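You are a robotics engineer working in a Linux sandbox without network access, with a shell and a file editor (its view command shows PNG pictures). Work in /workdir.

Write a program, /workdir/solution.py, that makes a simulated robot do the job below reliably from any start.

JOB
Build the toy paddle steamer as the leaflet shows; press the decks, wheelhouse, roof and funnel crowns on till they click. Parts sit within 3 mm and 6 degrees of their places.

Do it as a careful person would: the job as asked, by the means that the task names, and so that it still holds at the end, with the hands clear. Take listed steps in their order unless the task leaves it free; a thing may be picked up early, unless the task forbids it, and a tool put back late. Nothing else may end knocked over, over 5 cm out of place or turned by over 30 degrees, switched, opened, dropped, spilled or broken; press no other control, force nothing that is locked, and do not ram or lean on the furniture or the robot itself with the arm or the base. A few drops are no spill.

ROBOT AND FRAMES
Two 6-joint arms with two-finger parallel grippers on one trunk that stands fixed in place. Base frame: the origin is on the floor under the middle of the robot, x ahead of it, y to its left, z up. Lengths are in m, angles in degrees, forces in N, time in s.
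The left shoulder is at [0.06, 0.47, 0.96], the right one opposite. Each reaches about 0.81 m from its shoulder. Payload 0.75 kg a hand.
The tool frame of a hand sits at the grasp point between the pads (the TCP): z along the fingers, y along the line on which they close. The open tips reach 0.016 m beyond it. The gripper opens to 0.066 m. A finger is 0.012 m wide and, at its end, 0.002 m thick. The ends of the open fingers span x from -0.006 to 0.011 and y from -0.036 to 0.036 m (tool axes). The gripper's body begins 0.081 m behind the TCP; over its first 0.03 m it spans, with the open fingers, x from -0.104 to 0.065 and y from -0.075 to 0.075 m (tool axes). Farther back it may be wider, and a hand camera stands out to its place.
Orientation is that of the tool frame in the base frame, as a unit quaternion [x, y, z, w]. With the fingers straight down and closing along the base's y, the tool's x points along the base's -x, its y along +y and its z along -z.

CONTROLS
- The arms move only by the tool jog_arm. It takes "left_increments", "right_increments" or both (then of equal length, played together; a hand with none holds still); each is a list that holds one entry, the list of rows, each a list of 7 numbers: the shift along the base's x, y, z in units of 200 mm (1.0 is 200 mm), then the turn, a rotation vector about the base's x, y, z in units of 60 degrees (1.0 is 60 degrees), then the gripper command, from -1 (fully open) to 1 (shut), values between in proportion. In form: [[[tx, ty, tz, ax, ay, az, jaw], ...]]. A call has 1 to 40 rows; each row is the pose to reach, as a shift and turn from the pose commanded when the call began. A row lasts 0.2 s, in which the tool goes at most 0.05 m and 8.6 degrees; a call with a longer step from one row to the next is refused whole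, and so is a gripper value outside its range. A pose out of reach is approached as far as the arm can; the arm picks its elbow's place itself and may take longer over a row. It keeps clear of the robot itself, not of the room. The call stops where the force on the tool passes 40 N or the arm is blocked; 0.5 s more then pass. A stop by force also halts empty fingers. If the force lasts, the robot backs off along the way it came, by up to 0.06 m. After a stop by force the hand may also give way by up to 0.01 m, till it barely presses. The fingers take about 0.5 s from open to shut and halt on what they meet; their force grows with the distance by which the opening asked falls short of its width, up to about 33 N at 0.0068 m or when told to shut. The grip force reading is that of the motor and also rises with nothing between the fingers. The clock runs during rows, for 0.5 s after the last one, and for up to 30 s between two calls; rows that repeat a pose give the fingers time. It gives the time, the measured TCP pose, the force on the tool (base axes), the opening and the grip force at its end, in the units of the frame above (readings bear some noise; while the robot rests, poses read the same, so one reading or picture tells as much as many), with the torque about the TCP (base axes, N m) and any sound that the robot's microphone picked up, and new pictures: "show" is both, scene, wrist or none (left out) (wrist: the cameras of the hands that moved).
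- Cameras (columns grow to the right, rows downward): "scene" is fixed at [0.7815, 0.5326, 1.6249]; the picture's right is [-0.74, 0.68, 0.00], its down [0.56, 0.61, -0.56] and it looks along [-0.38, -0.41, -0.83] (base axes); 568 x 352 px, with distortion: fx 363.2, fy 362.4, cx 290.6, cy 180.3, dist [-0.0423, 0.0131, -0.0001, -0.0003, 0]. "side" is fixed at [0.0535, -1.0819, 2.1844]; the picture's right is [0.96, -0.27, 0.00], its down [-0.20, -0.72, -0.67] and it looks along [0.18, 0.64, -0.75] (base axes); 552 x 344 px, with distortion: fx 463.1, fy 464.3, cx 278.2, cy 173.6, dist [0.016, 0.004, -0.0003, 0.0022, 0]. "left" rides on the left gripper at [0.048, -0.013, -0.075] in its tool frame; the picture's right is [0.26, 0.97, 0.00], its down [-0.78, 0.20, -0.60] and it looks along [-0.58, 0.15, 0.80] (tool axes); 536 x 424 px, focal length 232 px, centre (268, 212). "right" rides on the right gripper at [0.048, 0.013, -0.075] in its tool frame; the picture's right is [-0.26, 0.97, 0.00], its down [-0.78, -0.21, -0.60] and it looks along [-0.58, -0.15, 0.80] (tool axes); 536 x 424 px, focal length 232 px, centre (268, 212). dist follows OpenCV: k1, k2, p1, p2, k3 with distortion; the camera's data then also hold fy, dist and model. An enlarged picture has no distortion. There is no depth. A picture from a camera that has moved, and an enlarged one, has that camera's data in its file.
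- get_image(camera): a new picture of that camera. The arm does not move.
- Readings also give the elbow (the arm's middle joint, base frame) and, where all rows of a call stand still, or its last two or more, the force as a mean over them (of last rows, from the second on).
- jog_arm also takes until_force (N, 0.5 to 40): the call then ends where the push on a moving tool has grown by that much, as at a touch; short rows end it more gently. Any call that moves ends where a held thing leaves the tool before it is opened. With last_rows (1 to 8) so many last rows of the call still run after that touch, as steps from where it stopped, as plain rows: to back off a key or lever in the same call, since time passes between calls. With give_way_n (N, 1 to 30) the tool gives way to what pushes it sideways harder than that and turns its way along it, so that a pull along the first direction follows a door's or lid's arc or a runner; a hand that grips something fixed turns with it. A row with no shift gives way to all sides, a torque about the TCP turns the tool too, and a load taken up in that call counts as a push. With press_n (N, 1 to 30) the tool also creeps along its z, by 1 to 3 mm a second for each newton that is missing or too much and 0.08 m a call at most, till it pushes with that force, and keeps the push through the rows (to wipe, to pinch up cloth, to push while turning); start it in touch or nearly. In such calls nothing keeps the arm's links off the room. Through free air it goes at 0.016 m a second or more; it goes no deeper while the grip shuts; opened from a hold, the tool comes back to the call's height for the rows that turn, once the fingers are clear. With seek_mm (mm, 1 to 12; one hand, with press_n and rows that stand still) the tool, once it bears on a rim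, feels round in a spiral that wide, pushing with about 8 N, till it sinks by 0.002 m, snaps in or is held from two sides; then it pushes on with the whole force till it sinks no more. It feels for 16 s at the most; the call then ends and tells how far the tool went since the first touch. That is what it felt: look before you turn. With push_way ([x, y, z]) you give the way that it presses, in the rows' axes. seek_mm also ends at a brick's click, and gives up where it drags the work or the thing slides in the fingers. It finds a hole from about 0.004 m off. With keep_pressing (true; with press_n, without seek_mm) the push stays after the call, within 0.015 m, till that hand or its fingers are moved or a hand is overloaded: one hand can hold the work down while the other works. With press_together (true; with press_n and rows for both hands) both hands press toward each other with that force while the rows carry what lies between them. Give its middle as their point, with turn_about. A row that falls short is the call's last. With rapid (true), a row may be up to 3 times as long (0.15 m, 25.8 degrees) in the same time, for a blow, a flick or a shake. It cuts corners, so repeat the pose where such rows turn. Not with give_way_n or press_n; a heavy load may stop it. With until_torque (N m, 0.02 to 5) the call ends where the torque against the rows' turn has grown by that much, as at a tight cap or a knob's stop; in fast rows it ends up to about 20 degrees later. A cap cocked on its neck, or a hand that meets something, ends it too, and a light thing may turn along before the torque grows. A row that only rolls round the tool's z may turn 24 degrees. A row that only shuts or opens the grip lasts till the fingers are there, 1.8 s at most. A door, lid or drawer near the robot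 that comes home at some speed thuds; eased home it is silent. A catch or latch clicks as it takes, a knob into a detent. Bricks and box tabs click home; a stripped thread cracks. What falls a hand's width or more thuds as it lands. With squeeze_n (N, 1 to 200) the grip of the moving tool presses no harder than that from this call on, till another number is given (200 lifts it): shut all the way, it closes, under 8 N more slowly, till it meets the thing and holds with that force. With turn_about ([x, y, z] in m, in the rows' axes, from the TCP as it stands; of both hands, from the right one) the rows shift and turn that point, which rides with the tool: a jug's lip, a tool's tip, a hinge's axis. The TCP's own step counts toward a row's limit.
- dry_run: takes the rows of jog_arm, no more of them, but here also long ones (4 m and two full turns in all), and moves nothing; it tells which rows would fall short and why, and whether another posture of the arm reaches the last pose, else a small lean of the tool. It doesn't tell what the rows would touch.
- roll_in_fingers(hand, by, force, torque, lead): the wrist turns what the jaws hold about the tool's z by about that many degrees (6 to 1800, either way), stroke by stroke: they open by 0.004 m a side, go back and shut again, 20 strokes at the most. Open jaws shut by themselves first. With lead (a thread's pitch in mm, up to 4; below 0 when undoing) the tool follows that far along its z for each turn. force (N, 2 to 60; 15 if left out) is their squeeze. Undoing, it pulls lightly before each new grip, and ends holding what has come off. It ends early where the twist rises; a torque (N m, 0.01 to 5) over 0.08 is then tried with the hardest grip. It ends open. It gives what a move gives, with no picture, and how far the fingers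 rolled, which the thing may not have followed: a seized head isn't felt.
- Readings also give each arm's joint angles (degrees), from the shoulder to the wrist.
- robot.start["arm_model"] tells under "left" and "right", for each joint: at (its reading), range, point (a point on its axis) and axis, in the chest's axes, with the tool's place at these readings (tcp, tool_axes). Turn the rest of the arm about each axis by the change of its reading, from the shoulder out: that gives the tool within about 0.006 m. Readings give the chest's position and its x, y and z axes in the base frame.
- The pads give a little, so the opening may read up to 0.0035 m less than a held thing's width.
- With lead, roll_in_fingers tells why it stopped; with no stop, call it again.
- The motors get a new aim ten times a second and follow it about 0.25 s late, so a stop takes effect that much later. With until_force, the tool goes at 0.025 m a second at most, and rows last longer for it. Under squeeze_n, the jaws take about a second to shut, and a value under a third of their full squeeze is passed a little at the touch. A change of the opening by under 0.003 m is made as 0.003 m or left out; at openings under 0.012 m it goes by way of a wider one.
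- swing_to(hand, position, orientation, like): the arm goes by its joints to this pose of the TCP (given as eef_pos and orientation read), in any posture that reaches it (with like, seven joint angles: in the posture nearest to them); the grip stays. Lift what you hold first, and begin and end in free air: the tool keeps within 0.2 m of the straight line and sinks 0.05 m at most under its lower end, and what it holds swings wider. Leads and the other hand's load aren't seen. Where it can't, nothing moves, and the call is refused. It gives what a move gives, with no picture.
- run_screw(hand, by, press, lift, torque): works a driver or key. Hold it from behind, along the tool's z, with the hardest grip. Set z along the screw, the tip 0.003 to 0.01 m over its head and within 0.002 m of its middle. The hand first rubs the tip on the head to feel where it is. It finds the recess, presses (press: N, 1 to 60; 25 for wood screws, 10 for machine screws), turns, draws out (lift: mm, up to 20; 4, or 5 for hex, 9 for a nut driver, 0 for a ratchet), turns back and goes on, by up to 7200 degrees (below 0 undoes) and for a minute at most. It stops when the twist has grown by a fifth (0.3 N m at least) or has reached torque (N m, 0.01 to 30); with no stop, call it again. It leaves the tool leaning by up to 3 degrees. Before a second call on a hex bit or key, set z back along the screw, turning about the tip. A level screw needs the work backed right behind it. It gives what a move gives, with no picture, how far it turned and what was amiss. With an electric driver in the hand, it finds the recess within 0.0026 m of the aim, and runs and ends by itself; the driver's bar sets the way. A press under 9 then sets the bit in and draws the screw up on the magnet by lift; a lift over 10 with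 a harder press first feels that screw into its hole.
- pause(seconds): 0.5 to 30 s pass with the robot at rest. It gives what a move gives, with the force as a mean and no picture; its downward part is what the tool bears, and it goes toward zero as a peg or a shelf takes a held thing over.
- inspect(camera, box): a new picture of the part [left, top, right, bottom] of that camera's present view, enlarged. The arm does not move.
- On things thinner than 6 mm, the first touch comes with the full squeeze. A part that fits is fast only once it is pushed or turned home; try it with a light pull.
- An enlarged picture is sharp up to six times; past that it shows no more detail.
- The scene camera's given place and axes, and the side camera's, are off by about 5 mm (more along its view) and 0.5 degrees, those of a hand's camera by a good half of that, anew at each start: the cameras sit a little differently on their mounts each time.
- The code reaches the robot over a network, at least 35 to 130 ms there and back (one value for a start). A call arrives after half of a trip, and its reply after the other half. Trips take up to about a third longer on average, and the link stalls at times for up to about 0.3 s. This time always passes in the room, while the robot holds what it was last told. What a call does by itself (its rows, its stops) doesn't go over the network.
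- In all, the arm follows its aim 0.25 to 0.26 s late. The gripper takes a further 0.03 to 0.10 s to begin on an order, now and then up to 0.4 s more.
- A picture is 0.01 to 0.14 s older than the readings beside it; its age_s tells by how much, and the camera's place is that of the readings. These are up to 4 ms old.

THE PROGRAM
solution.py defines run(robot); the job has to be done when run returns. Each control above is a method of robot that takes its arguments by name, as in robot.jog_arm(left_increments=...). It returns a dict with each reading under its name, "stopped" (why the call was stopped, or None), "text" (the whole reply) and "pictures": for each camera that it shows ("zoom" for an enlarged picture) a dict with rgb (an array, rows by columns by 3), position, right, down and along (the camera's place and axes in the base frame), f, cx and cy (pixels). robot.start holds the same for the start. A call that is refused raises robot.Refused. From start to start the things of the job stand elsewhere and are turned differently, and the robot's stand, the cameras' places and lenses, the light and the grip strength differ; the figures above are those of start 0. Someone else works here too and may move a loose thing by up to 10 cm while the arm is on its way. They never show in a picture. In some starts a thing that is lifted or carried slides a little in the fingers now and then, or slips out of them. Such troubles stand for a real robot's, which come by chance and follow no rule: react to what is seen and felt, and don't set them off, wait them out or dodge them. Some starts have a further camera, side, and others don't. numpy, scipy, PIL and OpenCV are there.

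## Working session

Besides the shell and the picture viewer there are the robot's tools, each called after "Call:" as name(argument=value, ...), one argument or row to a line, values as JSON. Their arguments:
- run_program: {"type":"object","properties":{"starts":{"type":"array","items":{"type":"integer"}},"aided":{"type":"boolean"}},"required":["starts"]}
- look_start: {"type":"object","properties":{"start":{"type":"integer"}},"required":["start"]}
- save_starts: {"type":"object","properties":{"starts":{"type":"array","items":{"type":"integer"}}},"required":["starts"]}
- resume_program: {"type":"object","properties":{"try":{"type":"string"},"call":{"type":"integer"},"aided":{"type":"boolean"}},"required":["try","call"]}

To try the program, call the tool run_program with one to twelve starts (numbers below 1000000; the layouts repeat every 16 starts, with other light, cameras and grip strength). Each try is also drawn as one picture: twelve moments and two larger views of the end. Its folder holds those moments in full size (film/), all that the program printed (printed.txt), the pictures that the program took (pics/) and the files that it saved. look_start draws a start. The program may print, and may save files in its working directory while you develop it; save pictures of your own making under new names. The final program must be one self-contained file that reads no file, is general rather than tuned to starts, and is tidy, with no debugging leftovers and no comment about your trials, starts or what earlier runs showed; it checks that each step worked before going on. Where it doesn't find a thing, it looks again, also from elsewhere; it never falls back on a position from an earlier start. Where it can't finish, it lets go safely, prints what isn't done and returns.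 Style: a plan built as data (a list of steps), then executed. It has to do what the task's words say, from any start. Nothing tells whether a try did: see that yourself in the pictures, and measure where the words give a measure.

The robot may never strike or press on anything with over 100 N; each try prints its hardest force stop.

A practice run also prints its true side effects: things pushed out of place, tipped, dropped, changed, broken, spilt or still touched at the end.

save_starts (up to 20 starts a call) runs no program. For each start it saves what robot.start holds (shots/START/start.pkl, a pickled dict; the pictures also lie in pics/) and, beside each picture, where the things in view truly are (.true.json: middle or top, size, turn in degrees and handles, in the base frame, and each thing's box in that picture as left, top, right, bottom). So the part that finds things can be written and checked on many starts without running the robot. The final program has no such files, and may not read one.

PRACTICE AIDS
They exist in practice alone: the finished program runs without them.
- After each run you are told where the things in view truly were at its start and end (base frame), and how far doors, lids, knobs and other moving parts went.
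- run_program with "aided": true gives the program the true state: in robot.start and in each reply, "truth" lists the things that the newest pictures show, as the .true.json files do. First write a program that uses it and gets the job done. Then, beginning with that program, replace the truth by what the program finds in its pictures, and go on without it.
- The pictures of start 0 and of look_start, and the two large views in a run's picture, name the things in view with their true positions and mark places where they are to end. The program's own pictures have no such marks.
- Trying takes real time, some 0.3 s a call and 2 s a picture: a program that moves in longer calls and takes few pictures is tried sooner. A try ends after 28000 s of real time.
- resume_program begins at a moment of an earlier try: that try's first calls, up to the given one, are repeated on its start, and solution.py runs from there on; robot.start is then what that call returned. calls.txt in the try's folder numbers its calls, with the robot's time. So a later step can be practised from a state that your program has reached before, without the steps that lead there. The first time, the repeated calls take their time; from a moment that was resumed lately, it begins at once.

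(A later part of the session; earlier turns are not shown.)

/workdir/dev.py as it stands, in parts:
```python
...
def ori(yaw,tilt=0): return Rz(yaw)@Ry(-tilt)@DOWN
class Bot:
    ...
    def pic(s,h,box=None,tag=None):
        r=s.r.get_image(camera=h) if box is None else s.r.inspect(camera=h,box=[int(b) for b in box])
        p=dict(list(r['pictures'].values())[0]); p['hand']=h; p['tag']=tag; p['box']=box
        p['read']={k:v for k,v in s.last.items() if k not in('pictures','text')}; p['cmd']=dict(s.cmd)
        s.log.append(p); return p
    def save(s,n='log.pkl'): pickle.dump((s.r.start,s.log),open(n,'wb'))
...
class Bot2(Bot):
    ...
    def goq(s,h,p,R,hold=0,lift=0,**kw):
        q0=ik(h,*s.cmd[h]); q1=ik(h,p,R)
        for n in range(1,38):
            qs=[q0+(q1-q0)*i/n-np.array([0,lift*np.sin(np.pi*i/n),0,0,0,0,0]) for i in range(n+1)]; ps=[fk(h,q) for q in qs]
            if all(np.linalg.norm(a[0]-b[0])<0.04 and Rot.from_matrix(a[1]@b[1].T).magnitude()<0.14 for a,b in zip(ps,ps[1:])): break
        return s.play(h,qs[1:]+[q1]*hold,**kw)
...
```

View /workdir/v/a.png

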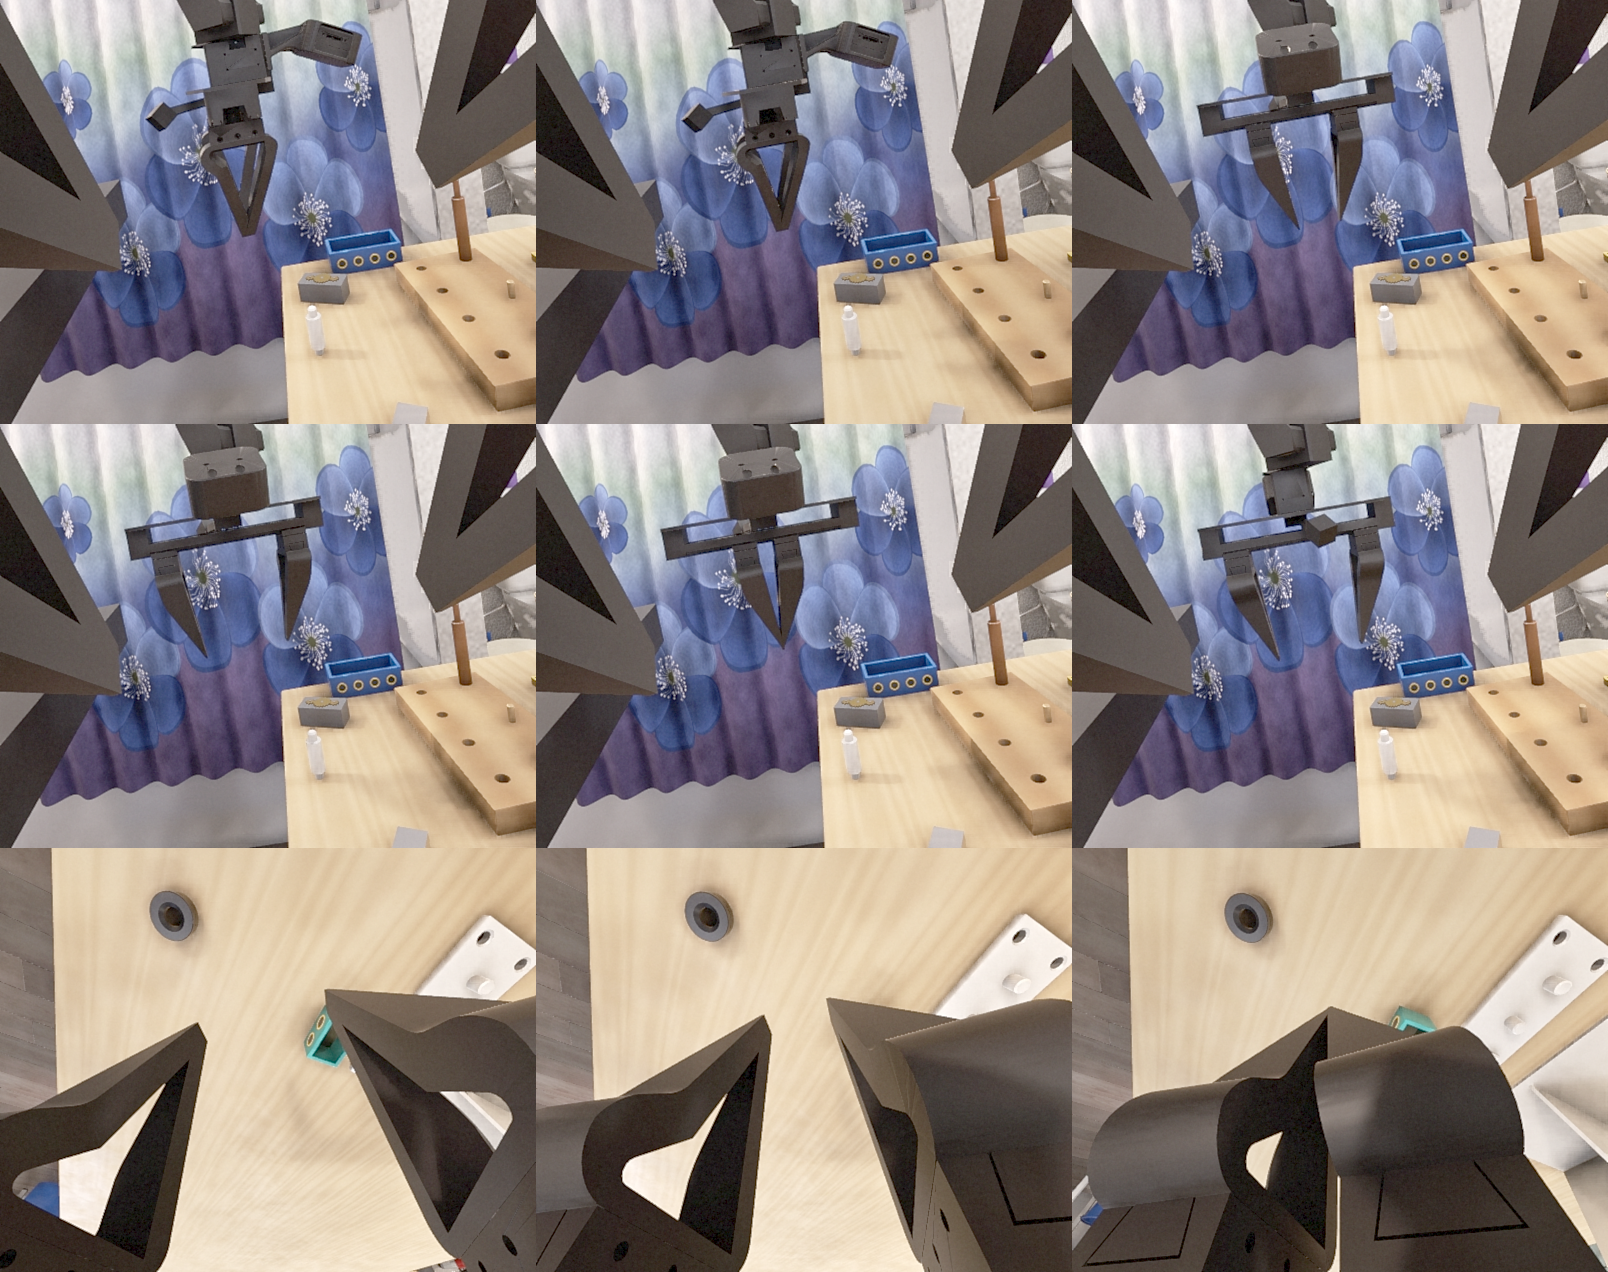

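View /workdir/v/b.png

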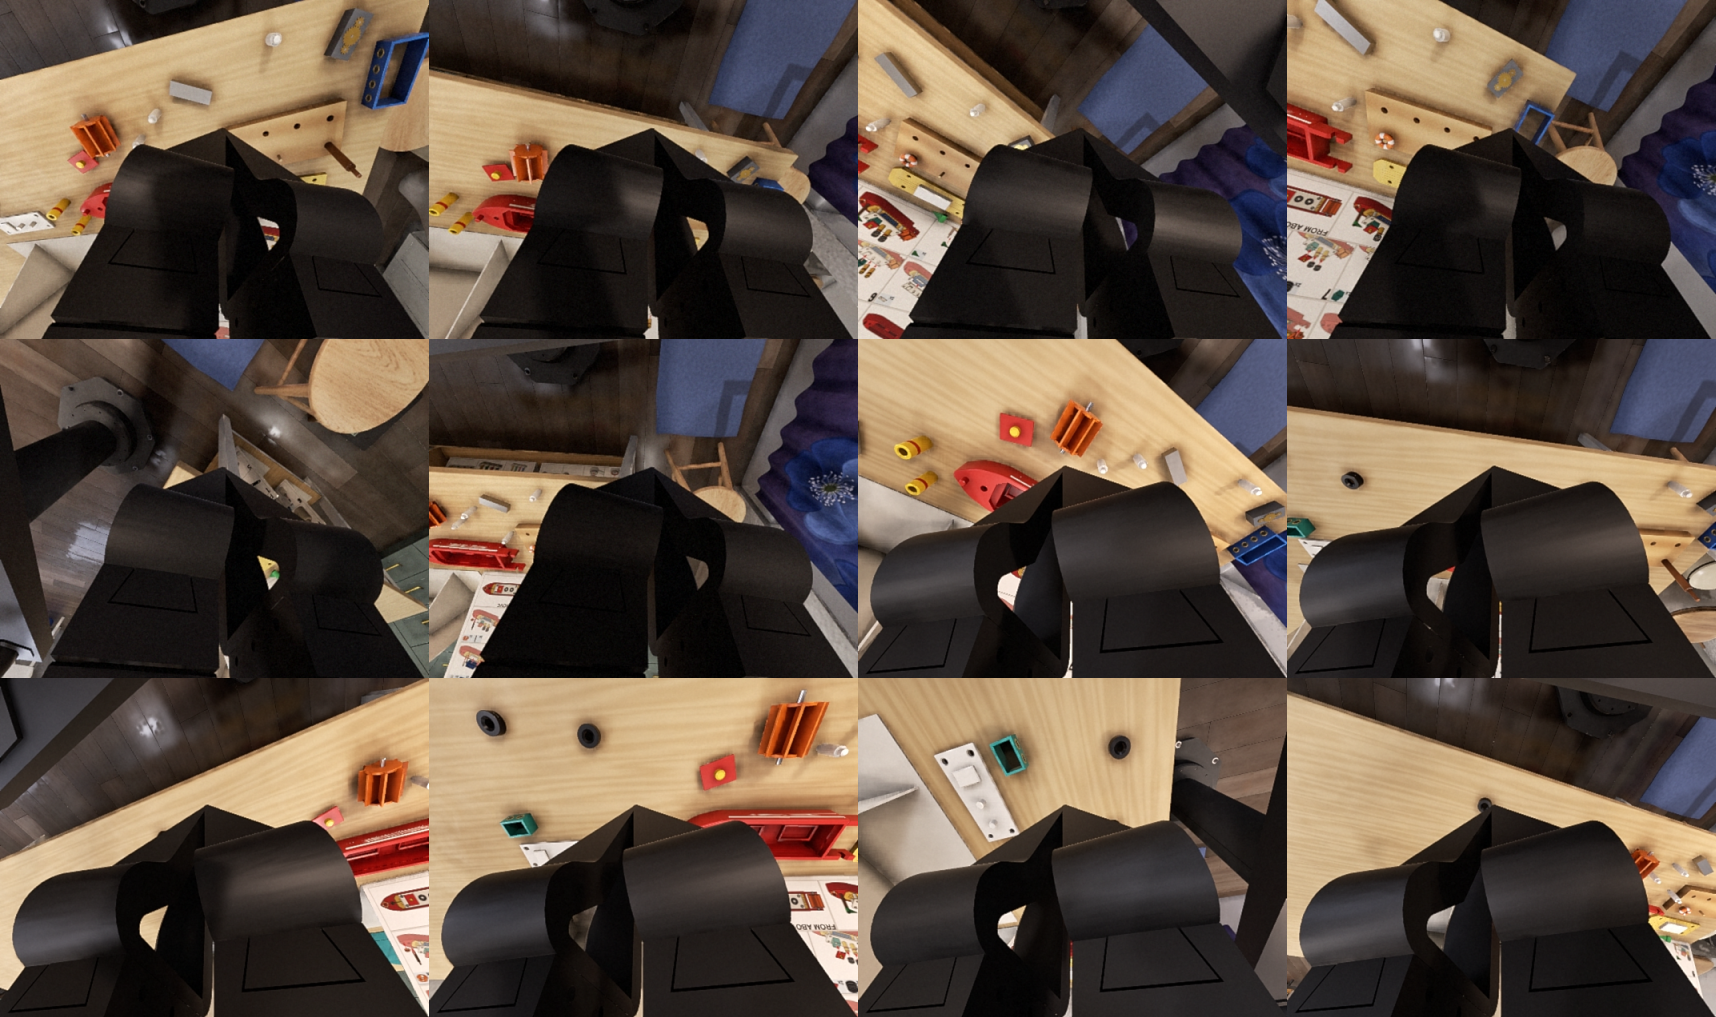

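```bash
cd /workdir; python3 - <<'E'
s=open('dev.py').read()
s=s.replace("p['box']=box","p['box']=box; p['truth']=r.get('truth')")
open('dev.py','w').write(s)
E
cat > solution.py <<'E'
import sys; sys.path.insert(0,'/workdir')
from dev import *
def run(robot):
    b=Bot2(robot)
    b.goq('right',[0.3,-0.4,1.0],ori(0))
    for h,m in (('left',1),('right',-1)):
        for x,y,z,yaw,t in ((0.33,0.08,0.98,-20,0),(0.47,0.08,0.94,-20,18),(0.48,0.22,0.94,15,18),(0.47,0.36,0.94,-10,15),(0.33,0.24,0.98,30,0),(0.31,0.38,1.0,-10,0)):
            b.goq(h,[x,m*y,z],ori(m*yaw,t),hold=1)
            b.pic(h,tag='s'); b.pic(h,[20,0,288,212],tag='s'); b.pic(h,[248,0,516,212],tag='s'); b.pic(h,[134,70,402,282],tag='s')
    b.save()
E
```

```text
(no output)
```

Call:
run_program(
  starts=[0,1,2,3,4,5,6,7],
  aided=true,
)

```text
start 0: the program ran to its end; ended at 28 s after 61 calls; force stops 0; side effects: none; picture: runs/016_start0/film.png
truly, at the start (base frame, m): boat hull middle [0.538, 0.08, 0.763], turned -77.0 degrees; ballast bar middle [0.361, 0.073, 0.746], turned -16.0 degrees; clockwork motor middle [0.51, -0.158, 0.749], turned -48.0 degrees; paddle wheel middle [0.44, -0.033, 0.762], turned -90.0 degrees; deck pillar middle [0.345, 0.429, 0.759], turned 120.0 degrees; deck pillar middle [0.462, 0.254, 0.759], turned 57.0 degrees; deck pillar middle [0.443, 0.111, 0.759], turned -154.0 degrees; deck pillar middle [0.598, 0.236, 0.759], turned 9.0 degrees; boat funnel middle [0.627, -0.248, 0.761], turned 98.0 degrees; boat funnel middle [0.681, -0.279, 0.761], turned 62.0 degrees; boat saloon middle [0.414, 0.438, 0.751], turned 103.0 degrees; boat mast middle [0.362, 0.385, 0.79], turned -76.0 degrees; boat flag middle [0.265, 0.329, 0.748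], turned 170.0 degrees; life ring middle [0.393, 0.259, 0.768], turned -76.0 degrees; main deck middle [0.498, 0.397, 0.747], turned -77.0 degrees; funnel crown middle [0.574, -0.352, 0.745], turned -2.0 degrees
truly, at the end (base frame, m): boat hull middle [0.538, 0.08, 0.763], turned -77.0 degrees; ballast bar middle [0.361, 0.073, 0.746], turned -16.0 degrees; clockwork motor middle [0.51, -0.158, 0.749], turned -48.0 degrees; paddle wheel middle [0.44, -0.033, 0.762], turned -90.0 degrees; deck pillar middle [0.345, 0.429, 0.759], turned 120.0 degrees; deck pillar middle [0.462, 0.254, 0.759], turned 57.0 degrees; deck pillar middle [0.443, 0.111, 0.759], turned -154.0 degrees; deck pillar middle [0.598, 0.236, 0.759], turned 9.0 degrees; boat funnel middle [0.627, -0.248, 0.761], turned 98.0 degrees; boat funnel middle [0.681, -0.279, 0.761], turned 62.0 degrees; boat saloon middle [0.414, 0.438, 0.751], turned 103.0 degrees; boat mast middle [0.362, 0.385, 0.79], turned -76.0 degrees; boat flag middle [0.265, 0.329, 0.748], turned 170.0 degrees; life ring middle [0.393, 0.259, 0.768], turned -76.0 degrees; main deck middle [0.498, 0.397, 0.747], turned -77.0 degrees; funnel crown middle [0.574, -0.352, 0.745], turned -2.0 degrees

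start 1: the program ran to its end; ended at 32 s after 61 calls; force stops 0; side effects: none; picture: runs/016_start1/film.png
truly, at the start (base frame, m): boat hull middle [0.476, -0.125, 0.767], turned -100.0 degrees; ballast bar middle [0.374, -0.049, 0.75], turned -48.0 degrees; clockwork motor middle [0.318, 0.03, 0.753], turned 87.0 degrees; paddle wheel middle [0.369, -0.126, 0.766], turned -79.0 degrees; deck pillar middle [0.351, -0.051, 0.763], turned -43.0 degrees; deck pillar middle [0.356, 0.303, 0.763], turned -118.0 degrees; deck pillar middle [0.536, 0.265, 0.763], turned -122.0 degrees; deck pillar middle [0.371, 0.055, 0.763], turned -163.0 degrees; boat funnel middle [0.552, -0.094, 0.765], turned -173.0 degrees; boat funnel middle [0.324, -0.476, 0.765], turned 19.0 degrees; boat saloon middle [0.505, 0.191, 0.756], turned -104.0 degrees; boat mast middle [0.442, 0.245, 0.794], turned -100.0 degrees; boat flag middle [0.611, 0.2, 0.76], turned 121.0 degrees; life ring middle [0.421, 0.117, 0.772], turned -100.0 degrees; main deck middle [0.566, 0.148, 0.751], turned -100.0 degrees; funnel crown middle [0.221, -0.464, 0.749], turned -136.0 degrees
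truly, at the end (base frame, m): boat hull middle [0.476, -0.125, 0.767], turned -100.0 degrees; ballast bar middle [0.374, -0.049, 0.75], turned -48.0 degrees; clockwork motor middle [0.318, 0.03, 0.753], turned 87.0 degrees; paddle wheel middle [0.369, -0.126, 0.766], turned -79.0 degrees; deck pillar middle [0.351, -0.051, 0.763], turned -43.0 degrees; deck pillar middle [0.356, 0.303, 0.763], turned -118.0 degrees; deck pillar middle [0.536, 0.265, 0.763], turned -122.0 degrees; deck pillar middle [0.371, 0.055, 0.763], turned -163.0 degrees; boat funnel middle [0.552, -0.094, 0.765], turned -173.0 degrees; boat funnel middle [0.324, -0.476, 0.765], turned 19.0 degrees; boat saloon middle [0.505, 0.191, 0.756], turned -104.0 degrees; boat mast middle [0.442, 0.245, 0.794], turned -100.0 degrees; boat flag middle [0.611, 0.2, 0.76], turned 121.0 degrees; life ring middle [0.421, 0.117, 0.772], turned -100.0 degrees; main deck middle [0.566, 0.148, 0.751], turned -100.0 degrees; funnel crown middle [0.221, -0.464, 0.749], turned -136.0 degrees

start 2: the program ran to its end; ended at 26 s after 61 calls; force stops 0; side effects: none; picture: runs/016_start2/film.png
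truly, at the start (base frame, m): boat hull middle [0.529, -0.032, 0.766], turned -96.0 degrees; ballast bar middle [0.375, 0.019, 0.749], turned -12.0 degrees; clockwork motor middle [0.37, 0.13, 0.752], turned -159.0 degrees; paddle wheel middle [0.406, -0.094, 0.765], turned -95.0 degrees; deck pillar middle [0.283, 0.054, 0.762], turned 145.0 degrees; deck pillar middle [0.507, 0.136, 0.762], turned 114.0 degrees; deck pillar middle [0.246, 0.324, 0.762], turned -16.0 degrees; deck pillar middle [0.386, 0.042, 0.762], turned -80.0 degrees; boat funnel middle [0.372, -0.268, 0.764], turned 180.0 degrees; boat funnel middle [0.397, -0.157, 0.764], turned -133.0 degrees; boat saloon middle [0.436, 0.202, 0.754], turned -88.0 degrees; boat mast middle [0.343, 0.326, 0.793], turned -83.0 degrees; boat flag middle [0.511, 0.296, 0.762], turned 91.0 degrees; life ring middle [0.358, 0.197, 0.771], turned -83.0 degrees; main deck middle [0.521, 0.253, 0.75], turned -78.0 degrees; funnel crown middle [0.594, -0.445, 0.748], turned 138.0 degrees
truly, at the end (base frame, m): boat hull middle [0.529, -0.032, 0.766], turned -96.0 degrees; ballast bar middle [0.375, 0.019, 0.749], turned -12.0 degrees; clockwork motor middle [0.37, 0.13, 0.752], turned -159.0 degrees; paddle wheel middle [0.406, -0.094, 0.765], turned -95.0 degrees; deck pillar middle [0.283, 0.054, 0.762], turned 145.0 degrees; deck pillar middle [0.507, 0.136, 0.762], turned 114.0 degrees; deck pillar middle [0.246, 0.324, 0.762], turned -16.0 degrees; deck pillar middle [0.386, 0.042, 0.762], turned -80.0 degrees; boat funnel middle [0.372, -0.268, 0.764], turned 180.0 degrees; boat funnel middle [0.397, -0.157, 0.764], turned -133.0 degrees; boat saloon middle [0.436, 0.202, 0.754], turned -88.0 degrees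; boat mast middle [0.343, 0.326, 0.793], turned -83.0 degrees; boat flag middle [0.511, 0.296, 0.762], turned 91.0 degrees; life ring middle [0.358, 0.197, 0.771], turned -83.0 degrees; main deck middle [0.521, 0.253, 0.75], turned -78.0 degrees; funnel crown middle [0.594, -0.445, 0.748], turned 138.0 degrees

start 3: the program ran to its end; ended at 31 s after 61 calls; force stops 0; side effects: none; picture: runs/016_start3/film.png
truly, at the start (base frame, m): boat hull middle [0.499, -0.125, 0.768], turned -102.0 degrees; ballast bar middle [0.37, -0.213, 0.751], turned -28.0 degrees; clockwork motor middle [0.352, -0.321, 0.754], turned -143.0 degrees; paddle wheel middle [0.415, -0.093, 0.767], turned -101.0 degrees; deck pillar middle [0.375, 0.064, 0.764], turned -162.0 degrees; deck pillar middle [0.539, 0.031, 0.764], turned -23.0 degrees; deck pillar middle [0.42, 0.053, 0.764], turned 65.0 degrees; deck pillar middle [0.303, -0.05, 0.764], turned 124.0 degrees; boat funnel middle [0.361, -0.032, 0.766], turned 154.0 degrees; boat funnel middle [0.408, -0.16, 0.766], turned 12.0 degrees; boat saloon middle [0.521, 0.154, 0.757], turned 81.0 degrees; boat mast middle [0.472, 0.257, 0.795], turned -108.0 degrees; boat flag middle [0.584, 0.034, 0.753], turned -158.0 degrees; life ring middle [0.432, 0.133, 0.773], turned -108.0 degrees; main deck middle [0.603, 0.149, 0.752], turned -94.0 degrees; funnel crown middle [0.43, -0.383, 0.75], turned 64.0 degrees
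truly, at the end (base frame, m): boat hull middle [0.499, -0.125, 0.768], turned -102.0 degrees; ballast bar middle [0.37, -0.213, 0.751], turned -28.0 degrees; clockwork motor middle [0.352, -0.321, 0.754], turned -143.0 degrees; paddle wheel middle [0.415, -0.093, 0.767], turned -101.0 degrees; deck pillar middle [0.375, 0.064, 0.764], turned -162.0 degrees; deck pillar middle [0.539, 0.031, 0.764], turned -23.0 degrees; deck pillar middle [0.42, 0.053, 0.764], turned 65.0 degrees; deck pillar middle [0.303, -0.05, 0.764], turned 124.0 degrees; boat funnel middle [0.361, -0.032, 0.766], turned 154.0 degrees; boat funnel middle [0.408, -0.16, 0.766], turned 12.0 degrees; boat saloon middle [0.521, 0.154, 0.757], turned 81.0 degrees; boat mast middle [0.472, 0.257, 0.795], turned -108.0 degrees; boat flag middle [0.584, 0.034, 0.753], turned -158.0 degrees; life ring middle [0.432, 0.133, 0.773], turned -108.0 degrees; main deck middle [0.603, 0.149, 0.752], turned -94.0 degrees; funnel crown middle [0.43, -0.383, 0.75], turned 64.0 degrees

start 4: the program ran to its end; ended at 26 s after 61 calls; force stops 0; side effects: none; picture: runs/016_start4/film.png
truly, at the start (base frame, m): boat hull middle [0.567, -0.097, 0.767], turned -100.0 degrees; ballast bar middle [0.417, 0.06, 0.75], turned -124.0 degrees; clockwork motor middle [0.42, 0.255, 0.753], turned -32.0 degrees; paddle wheel middle [0.425, -0.098, 0.766], turned -98.0 degrees; deck pillar middle [0.394, 0.173, 0.763], turned 171.0 degrees; deck pillar middle [0.508, 0.048, 0.763], turned -148.0 degrees; deck pillar middle [0.427, 0.001, 0.763], turned 26.0 degrees; deck pillar middle [0.455, -0.043, 0.763], turned -110.0 degrees; boat funnel middle [0.589, -0.278, 0.765], turned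 164.0 degrees; boat funnel middle [0.534, -0.287, 0.765], turned 77.0 degrees; boat saloon middle [0.479, 0.309, 0.756], turned 172.0 degrees; boat mast middle [0.556, 0.232, 0.794], turned -94.0 degrees; boat flag middle [0.705, 0.172, 0.749], turned 93.0 degrees; life ring middle [0.548, 0.102, 0.772], turned -94.0 degrees; main deck middle [0.641, 0.147, 0.751], turned -99.0 degrees; funnel crown middle [0.354, -0.438, 0.749], turned -143.0 degrees
truly, at the end (base frame, m): boat hull middle [0.567, -0.097, 0.767], turned -100.0 degrees; ballast bar middle [0.417, 0.06, 0.75], turned -124.0 degrees; clockwork motor middle [0.42, 0.255, 0.753], turned -32.0 degrees; paddle wheel middle [0.425, -0.098, 0.766], turned -98.0 degrees; deck pillar middle [0.394, 0.173, 0.763], turned 171.0 degrees; deck pillar middle [0.508, 0.048, 0.763], turned -148.0 degrees; deck pillar middle [0.427, 0.001, 0.763], turned 26.0 degrees; deck pillar middle [0.455, -0.043, 0.763], turned -110.0 degrees; boat funnel middle [0.589, -0.278, 0.765], turned 164.0 degrees; boat funnel middle [0.534, -0.287, 0.765], turned 77.0 degrees; boat saloon middle [0.479, 0.309, 0.756], turned 172.0 degrees; boat mast middle [0.556, 0.232, 0.794], turned -94.0 degrees; boat flag middle [0.705, 0.172, 0.749], turned 93.0 degrees; life ring middle [0.548, 0.102, 0.772], turned -94.0 degrees; main deck middle [0.641, 0.147, 0.751], turned -99.0 degrees; funnel crown middle [0.354, -0.438, 0.749], turned -143.0 degrees

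start 5: the program ran to its end; ended at 32 s after 61 calls; force stops 0; side effects: none; picture: runs/016_start5/film.png
truly, at the start (base frame, m): boat hull middle [0.507, -0.119, 0.757], turned -104.0 degrees; ballast bar middle [0.559, -0.207, 0.74], turned 66.0 degrees; clockwork motor middle [0.445, -0.292, 0.743], turned 110.0 degrees; paddle wheel middle [0.387, -0.139, 0.756], turned -77.0 degrees; deck pillar middle [0.521, 0.121, 0.753], turned -75.0 degrees; deck pillar middle [0.43, 0.033, 0.753], turned 108.0 degrees; deck pillar middle [0.458, -0.081, 0.753], turned 75.0 degrees; deck pillar middle [0.354, 0.143, 0.753], turned -180.0 degrees; boat funnel middle [0.376, -0.329, 0.755], turned 169.0 degrees; boat funnel middle [0.424, -0.434, 0.755], turned 131.0 degrees; boat saloon middle [0.35, 0.051, 0.746], turned -101.0 degrees; boat mast middle [0.475, 0.25, 0.784], turned -101.0 degrees; boat flag middle [0.568, 0.108, 0.742], turned -33.0 degrees; life ring middle [0.45, 0.123, 0.762], turned -101.0 degrees; main deck middle [0.615, 0.176, 0.741], turned 92.0 degrees; funnel crown middle [0.284, -0.219, 0.739], turned 25.0 degrees
truly, at the end (base frame, m): boat hull middle [0.507, -0.119, 0.757], turned -104.0 degrees; ballast bar middle [0.559, -0.207, 0.74], turned 66.0 degrees; clockwork motor middle [0.445, -0.292, 0.743], turned 110.0 degrees; paddle wheel middle [0.387, -0.139, 0.756], turned -77.0 degrees; deck pillar middle [0.521, 0.121, 0.753], turned -75.0 degrees; deck pillar middle [0.43, 0.033, 0.753], turned 108.0 degrees; deck pillar middle [0.458, -0.081, 0.753], turned 75.0 degrees; deck pillar middle [0.354, 0.143, 0.753], turned -180.0 degrees; boat funnel middle [0.376, -0.329, 0.755], turned 169.0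 degrees; boat funnel middle [0.424, -0.434, 0.755], turned 131.0 degrees; boat saloon middle [0.35, 0.051, 0.746], turned -101.0 degrees; boat mast middle [0.475, 0.25, 0.784], turned -101.0 degrees; boat flag middle [0.568, 0.108, 0.742], turned -33.0 degrees; life ring middle [0.45, 0.123, 0.762], turned -101.0 degrees; main deck middle [0.615, 0.176, 0.741], turned 92.0 degrees; funnel crown middle [0.284, -0.219, 0.739], turned 25.0 degrees

start 6: the program ran to its end; ended at 31 s after 61 calls; force stops 0; side effects: none; picture: runs/016_start6/film.png
truly, at the start (base frame, m): boat hull middle [0.505, -0.033, 0.758], turned -93.0 degrees; ballast bar middle [0.343, 0.03, 0.741], turned -1.0 degrees; clockwork motor middle [0.411, 0.085, 0.744], turned 177.0 degrees; paddle wheel middle [0.371, -0.048, 0.758], turned -93.0 degrees; deck pillar middle [0.309, 0.094, 0.754], turned -60.0 degrees; deck pillar middle [0.586, 0.125, 0.754], turned 124.0 degrees; deck pillar middle [0.442, 0.121, 0.754], turned -71.0 degrees; deck pillar middle [0.349, 0.008, 0.754], turned 13.0 degrees; boat funnel middle [0.337, -0.351, 0.756], turned -38.0 degrees; boat funnel middle [0.281, -0.218, 0.756], turned -68.0 degrees; boat saloon middle [0.48, 0.217, 0.747], turned -84.0 degrees; boat mast middle [0.395, 0.282, 0.785], turned -103.0 degrees; boat flag middle [0.553, 0.276, 0.76], turned -7.0 degrees; life ring middle [0.366, 0.155, 0.763], turned -103.0 degrees; main deck middle [0.573, 0.289, 0.743], turned -97.0 degrees; funnel crown middle [0.432, 0.027, 0.741], turned -63.0 degrees
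truly, at the end (base frame, m): boat hull middle [0.505, -0.033, 0.758], turned -93.0 degrees; ballast bar middle [0.343, 0.03, 0.741], turned -1.0 degrees; clockwork motor middle [0.411, 0.085, 0.744], turned 177.0 degrees; paddle wheel middle [0.371, -0.048, 0.758], turned -93.0 degrees; deck pillar middle [0.309, 0.094, 0.754], turned -60.0 degrees; deck pillar middle [0.586, 0.125, 0.754], turned 124.0 degrees; deck pillar middle [0.442, 0.121, 0.754], turned -71.0 degrees; deck pillar middle [0.349, 0.008, 0.754], turned 13.0 degrees; boat funnel middle [0.337, -0.351, 0.756], turned -38.0 degrees; boat funnel middle [0.281, -0.218, 0.756], turned -68.0 degrees; boat saloon middle [0.48, 0.217, 0.747], turned -84.0 degrees; boat mast middle [0.395, 0.282, 0.785], turned -103.0 degrees; boat flag middle [0.553, 0.276, 0.76], turned -7.0 degrees; life ring middle [0.366, 0.155, 0.763], turned -103.0 degrees; main deck middle [0.573, 0.289, 0.743], turned -97.0 degrees; funnel crown middle [0.432, 0.027, 0.741], turned -63.0 degrees

start 7: the program ran to its end; ended at 28 s after 61 calls; force stops 0; side effects: none; picture: runs/016_start7/film.png
truly, at the start (base frame, m): boat hull middle [0.467, 0.041, 0.758], turned -91.0 degrees; ballast bar middle [0.54, 0.149, 0.741], turned 88.0 degrees; clockwork motor middle [0.31, 0.111, 0.744], turned -151.0 degrees; paddle wheel middle [0.37, -0.023, 0.758], turned -74.0 degrees; deck pillar middle [0.421, 0.4, 0.754], turned -17.0 degrees; deck pillar middle [0.395, 0.156, 0.754], turned -79.0 degrees; deck pillar middle [0.256, 0.369, 0.754], turned 18.0 degrees; deck pillar middle [0.554, 0.069, 0.754], turned 136.0 degrees; boat funnel middle [0.364, 0.045, 0.756], turned 171.0 degrees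; boat funnel middle [0.555, 0.006, 0.756], turned 166.0 degrees; boat saloon middle [0.442, 0.327, 0.747], turned -88.0 degrees; boat mast middle [0.372, 0.383, 0.785], turned -90.0 degrees; boat flag middle [0.294, 0.368, 0.743], turned 72.0 degrees; life ring middle [0.373, 0.253, 0.763], turned -90.0 degrees; main deck middle [0.514, 0.385, 0.743], turned 98.0 degrees; funnel crown middle [0.553, -0.429, 0.741], turned -112.0 degrees
truly, at the end (base frame, m): boat hull middle [0.467, 0.041, 0.758], turned -91.0 degrees; ballast bar middle [0.54, 0.149, 0.741], turned 88.0 degrees; clockwork motor middle [0.31, 0.111, 0.744], turned -151.0 degrees; paddle wheel middle [0.37, -0.023, 0.758], turned -74.0 degrees; deck pillar middle [0.421, 0.4, 0.754], turned -17.0 degrees; deck pillar middle [0.395, 0.156, 0.754], turned -79.0 degrees; deck pillar middle [0.256, 0.369, 0.754], turned 18.0 degrees; deck pillar middle [0.554, 0.069, 0.754], turned 136.0 degrees; boat funnel middle [0.364, 0.045, 0.756], turned 171.0 degrees; boat funnel middle [0.555, 0.006, 0.756], turned 166.0 degrees; boat saloon middle [0.442, 0.327, 0.747], turned -88.0 degrees; boat mast middle [0.372, 0.383, 0.785], turned -90.0 degrees; boat flag middle [0.294, 0.368, 0.743], turned 72.0 degrees; life ring middle [0.373, 0.253, 0.763], turned -90.0 degrees; main deck middle [0.514, 0.385, 0.743], turned 98.0 degrees; funnel crown middle [0.553, -0.429, 0.741], turned -112.0 degrees
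```

```bash
cd /workdir; ls -ld --time-style=full-iso runs/*/log.pkl solution.py | cut -c25-; df -h . | tail -1
```

```text
 89962160 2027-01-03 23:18:26.019447026 +0000 runs/006_start7/log.pkl
 98156644 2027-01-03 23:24:49.551465361 +0000 runs/008_start7/log.pkl
 43568049 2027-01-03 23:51:23.447541559 +0000 runs/015_start4/log.pkl
 35448724 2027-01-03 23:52:39.867545213 +0000 runs/016_start0/log.pkl
 35448731 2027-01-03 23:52:58.571546107 +0000 runs/016_start1/log.pkl
 35448732 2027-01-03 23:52:54.499545912 +0000 runs/016_start2/log.pkl
 35448720 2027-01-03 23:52:42.067545318 +0000 runs/016_start3/log.pkl
 35448729 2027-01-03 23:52:53.459545863 +0000 runs/016_start4/log.pkl
 35448721 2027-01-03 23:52:57.679546064 +0000 runs/016_start5/log.pkl
 35448720 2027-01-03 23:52:42.939545360 +0000 runs/016_start6/log.pkl
 35448720 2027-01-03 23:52:41.023545268 +0000 runs/016_start7/log.pkl
      540 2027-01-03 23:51:55.247912481 +0000 solution.py
/dev/vda        252G  2.3G   79G   3% /
```

```bash
cd /workdir && ls && cat dev.py && cat solution.py
```

```text
__pycache__
dev.py
lst.py
mont.py
pics
pl.py
plot.py
runs
sfm.py
shots
solution.py
start0
stitch.py
v
import numpy as np, cv2, time, pickle
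from scipy.spatial.transform import Rotation as Rot
def Rz(a): return Rot.from_euler('z',a,degrees=True).as_matrix()
def Ry(a): return Rot.from_euler('y',a,degrees=True).as_matrix()
def Rx(a): return Rot.from_euler('x',a,degrees=True).as_matrix()
DOWN=np.diag([-1.,1,-1])
def ori(yaw,tilt=0): return Rz(yaw)@Ry(-tilt)@DOWN
class Bot:
    def __init__(s,robot):
        s.r=robot; s.last=robot.start; s.log=[]
        s.cmd={h:(np.array(s.last[h+'_eef_pos']),Rot.from_quat(s.last[h+'_orientation']).as_matrix()) for h in('left','right')}
        s.jaw={'left':-1,'right':-1}
    def pose(s,h): return np.array(s.last[h+'_eef_pos']),Rot.from_quat(s.last[h+'_orientation']).as_matrix()
    def go(s,h,p,R=None,jaw=None,step=0.04,hold=0,**kw):
        p0,R0=s.cmd[h]; p=np.array(p,float); R=R0 if R is None else R
        if jaw is not None: s.jaw[h]=jaw
        rv=np.degrees(Rot.from_matrix(R@R0.T).as_rotvec()); d=p-p0
        n=int(max(1,np.ceil(np.linalg.norm(d)/step),np.ceil(np.linalg.norm(rv)/8)))
        rows=[[*map(float,d*min(1,i/n)/0.2),*map(float,rv*min(1,i/n)/60),s.jaw[h]] for i in range(1,n+1+hold)]
        s.last=s.r.jog_arm(**{h+'_increments':[rows]},**kw); s.cmd[h]=(p,R)
        if s.last['stopped']: print('STOP',s.last['stopped'])
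        return s.last
    def pic(s,h,box=None,tag=None):
        r=s.r.get_image(camera=h) if box is None else s.r.inspect(camera=h,box=[int(b) for b in box])
        p=dict(list(r['pictures'].values())[0]); p['hand']=h; p['tag']=tag; p['box']=box; p['truth']=r.get('truth')
        p['read']={k:v for k,v in s.last.items() if k not in('pictures','text')}; p['cmd']=dict(s.cmd)
        s.log.append(p); return p
    def save(s,n='log.pkl'): pickle.dump((s.r.start,s.log),open(n,'wb'))
def proj(p,X):
    d=np.asarray(X,float)-p['position']; z=d@p['along']
    return np.stack([p['cx']+p['f']*(d@p['right'])/z,p['cy']+p['f']*(d@p['down'])/z],-1)
def hit(p,uv,z):
    d=p['along']+p['right']*(uv[0]-p['cx'])/p['f']+p['down']*(uv[1]-p['cy'])/p['f']
    return p['position']+d*(z-p['position'][2])/d[2]
def box_at(uv,zoom):
    w,h=536/zoom,424/zoom
    x=np.clip(uv[0]-w/2,0,536-w); y=np.clip(uv[1]-h/2,0,424-h)
    return [round(x),round(y),round(x+w),round(y+h)]
SH={'left':np.array([0.06,0.47,0.96]),'right':np.array([0.06,-0.47,0.96])}
def fk(h,q):
    m=-1 if h=='left' else 1
    q1,q2,_,q4,q5,q6,q7=q
    R=Rz(m*q1)@Ry(q2); p=SH[h]+R@[0.05955,0,0.3]
    R=R@Ry(q4-90); p=p+R@[0.3,0,0]
    R=R@Rx(m*q5)@Ry(q6)@Rx(m*q7); p=p+R@[0.1998,0,0]
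    return p,R@np.array([[0,0,1.],[0,1,0],[-1,0,0]])
def reach(h,p,R): return np.linalg.norm(np.array(p)-0.2*R[:,2]-SH[h])
L1=np.hypot(0.05955,0.3); A1=np.degrees(np.arctan2(0.05955,0.3))
def ik(h,p,R):
    m=-1 if h=='left' else 1
    w=np.array(p)-0.1998*R[:,2]-SH[h]; d=np.linalg.norm(w)
    if d>L1+0.3-1e-4: return None
    a=np.degrees(np.arctan2(w[1],w[0])); el=np.degrees(np.arcsin(w[2]/d))
    bend=np.degrees(np.arccos((d*d-L1*L1-0.09)/(0.6*L1))); up=np.degrees(np.arccos((d*d+L1*L1-0.09)/(2*d*L1)))
    q2=90-A1-el-up; q4=bend+A1
    W=(Rz(a)@Ry(q2+q4-90)).T@R@np.array([[0,0,1.],[0,1,0],[-1,0,0]]).T
    e=Rot.from_matrix(W).as_euler('XYX',degrees=True)
    return np.array([m*a,q2,0,q4,m*e[0],e[1],m*e[2]])
np.set_printoptions(suppress=True,linewidth=200)
class Bot2(Bot):
    def __init__(s,robot):
        Bot.__init__(s,robot)
        for h in s.cmd: s.cmd[h]=(s.cmd[h][0]+[0,0,0.008],DOWN)
    def play(s,h,qs,**kw):
        p0,R0=s.cmd[h]; rows=[]
        for q in qs:
            p,R=fk(h,q); rows.append([*map(float,(p-p0)/0.2),*map(float,np.degrees(Rot.from_matrix(R@R0.T).as_rotvec())/60),s.jaw[h]])
        s.last=s.r.jog_arm(**{h+'_increments':[rows]},**kw); s.cmd[h]=(p,R)
        odd=[(k,v) for k,v in s.last.items() if 'reach' in k or (k=='stopped' and v)]
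        if odd: print(odd)
        return s.last
    def goq(s,h,p,R,hold=0,lift=0,**kw):
        q0=ik(h,*s.cmd[h]); q1=ik(h,p,R)
        for n in range(1,38):
            qs=[q0+(q1-q0)*i/n-np.array([0,lift*np.sin(np.pi*i/n),0,0,0,0,0]) for i in range(n+1)]; ps=[fk(h,q) for q in qs]
            if all(np.linalg.norm(a[0]-b[0])<0.04 and Rot.from_matrix(a[1]@b[1].T).magnitude()<0.14 for a,b in zip(ps,ps[1:])): break
        return s.play(h,qs[1:]+[q1]*hold,**kw)
def camR(p): return Rot.from_matrix(np.array([p['right'],p['down'],p['along']]).T).as_matrix()
def jac(h,q):
    p,R=fk(h,q); J=[]
    for j in (0,1,3,4,5,6):
        p1,R1=fk(h,np.array(q)+np.eye(7)[j]*1e-3); J.append(np.r_[p1-p,Rot.from_matrix(R1@R.T).as_rotvec()]/np.radians(1e-3))
    return np.array(J).T
import sys; sys.path.insert(0,'/workdir')
from dev import *
def run(robot):
    b=Bot2(robot)
    b.goq('right',[0.3,-0.4,1.0],ori(0))
    for h,m in (('left',1),('right',-1)):
        for x,y,z,yaw,t in ((0.33,0.08,0.98,-20,0),(0.47,0.08,0.94,-20,18),(0.48,0.22,0.94,15,18),(0.47,0.36,0.94,-10,15),(0.33,0.24,0.98,30,0),(0.31,0.38,1.0,-10,0)):
            b.goq(h,[x,m*y,z],ori(m*yaw,t),hold=1)
            b.pic(h,tag='s'); b.pic(h,[20,0,288,212],tag='s'); b.pic(h,[248,0,516,212],tag='s'); b.pic(h,[134,70,402,282],tag='s')
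    b.save()
```

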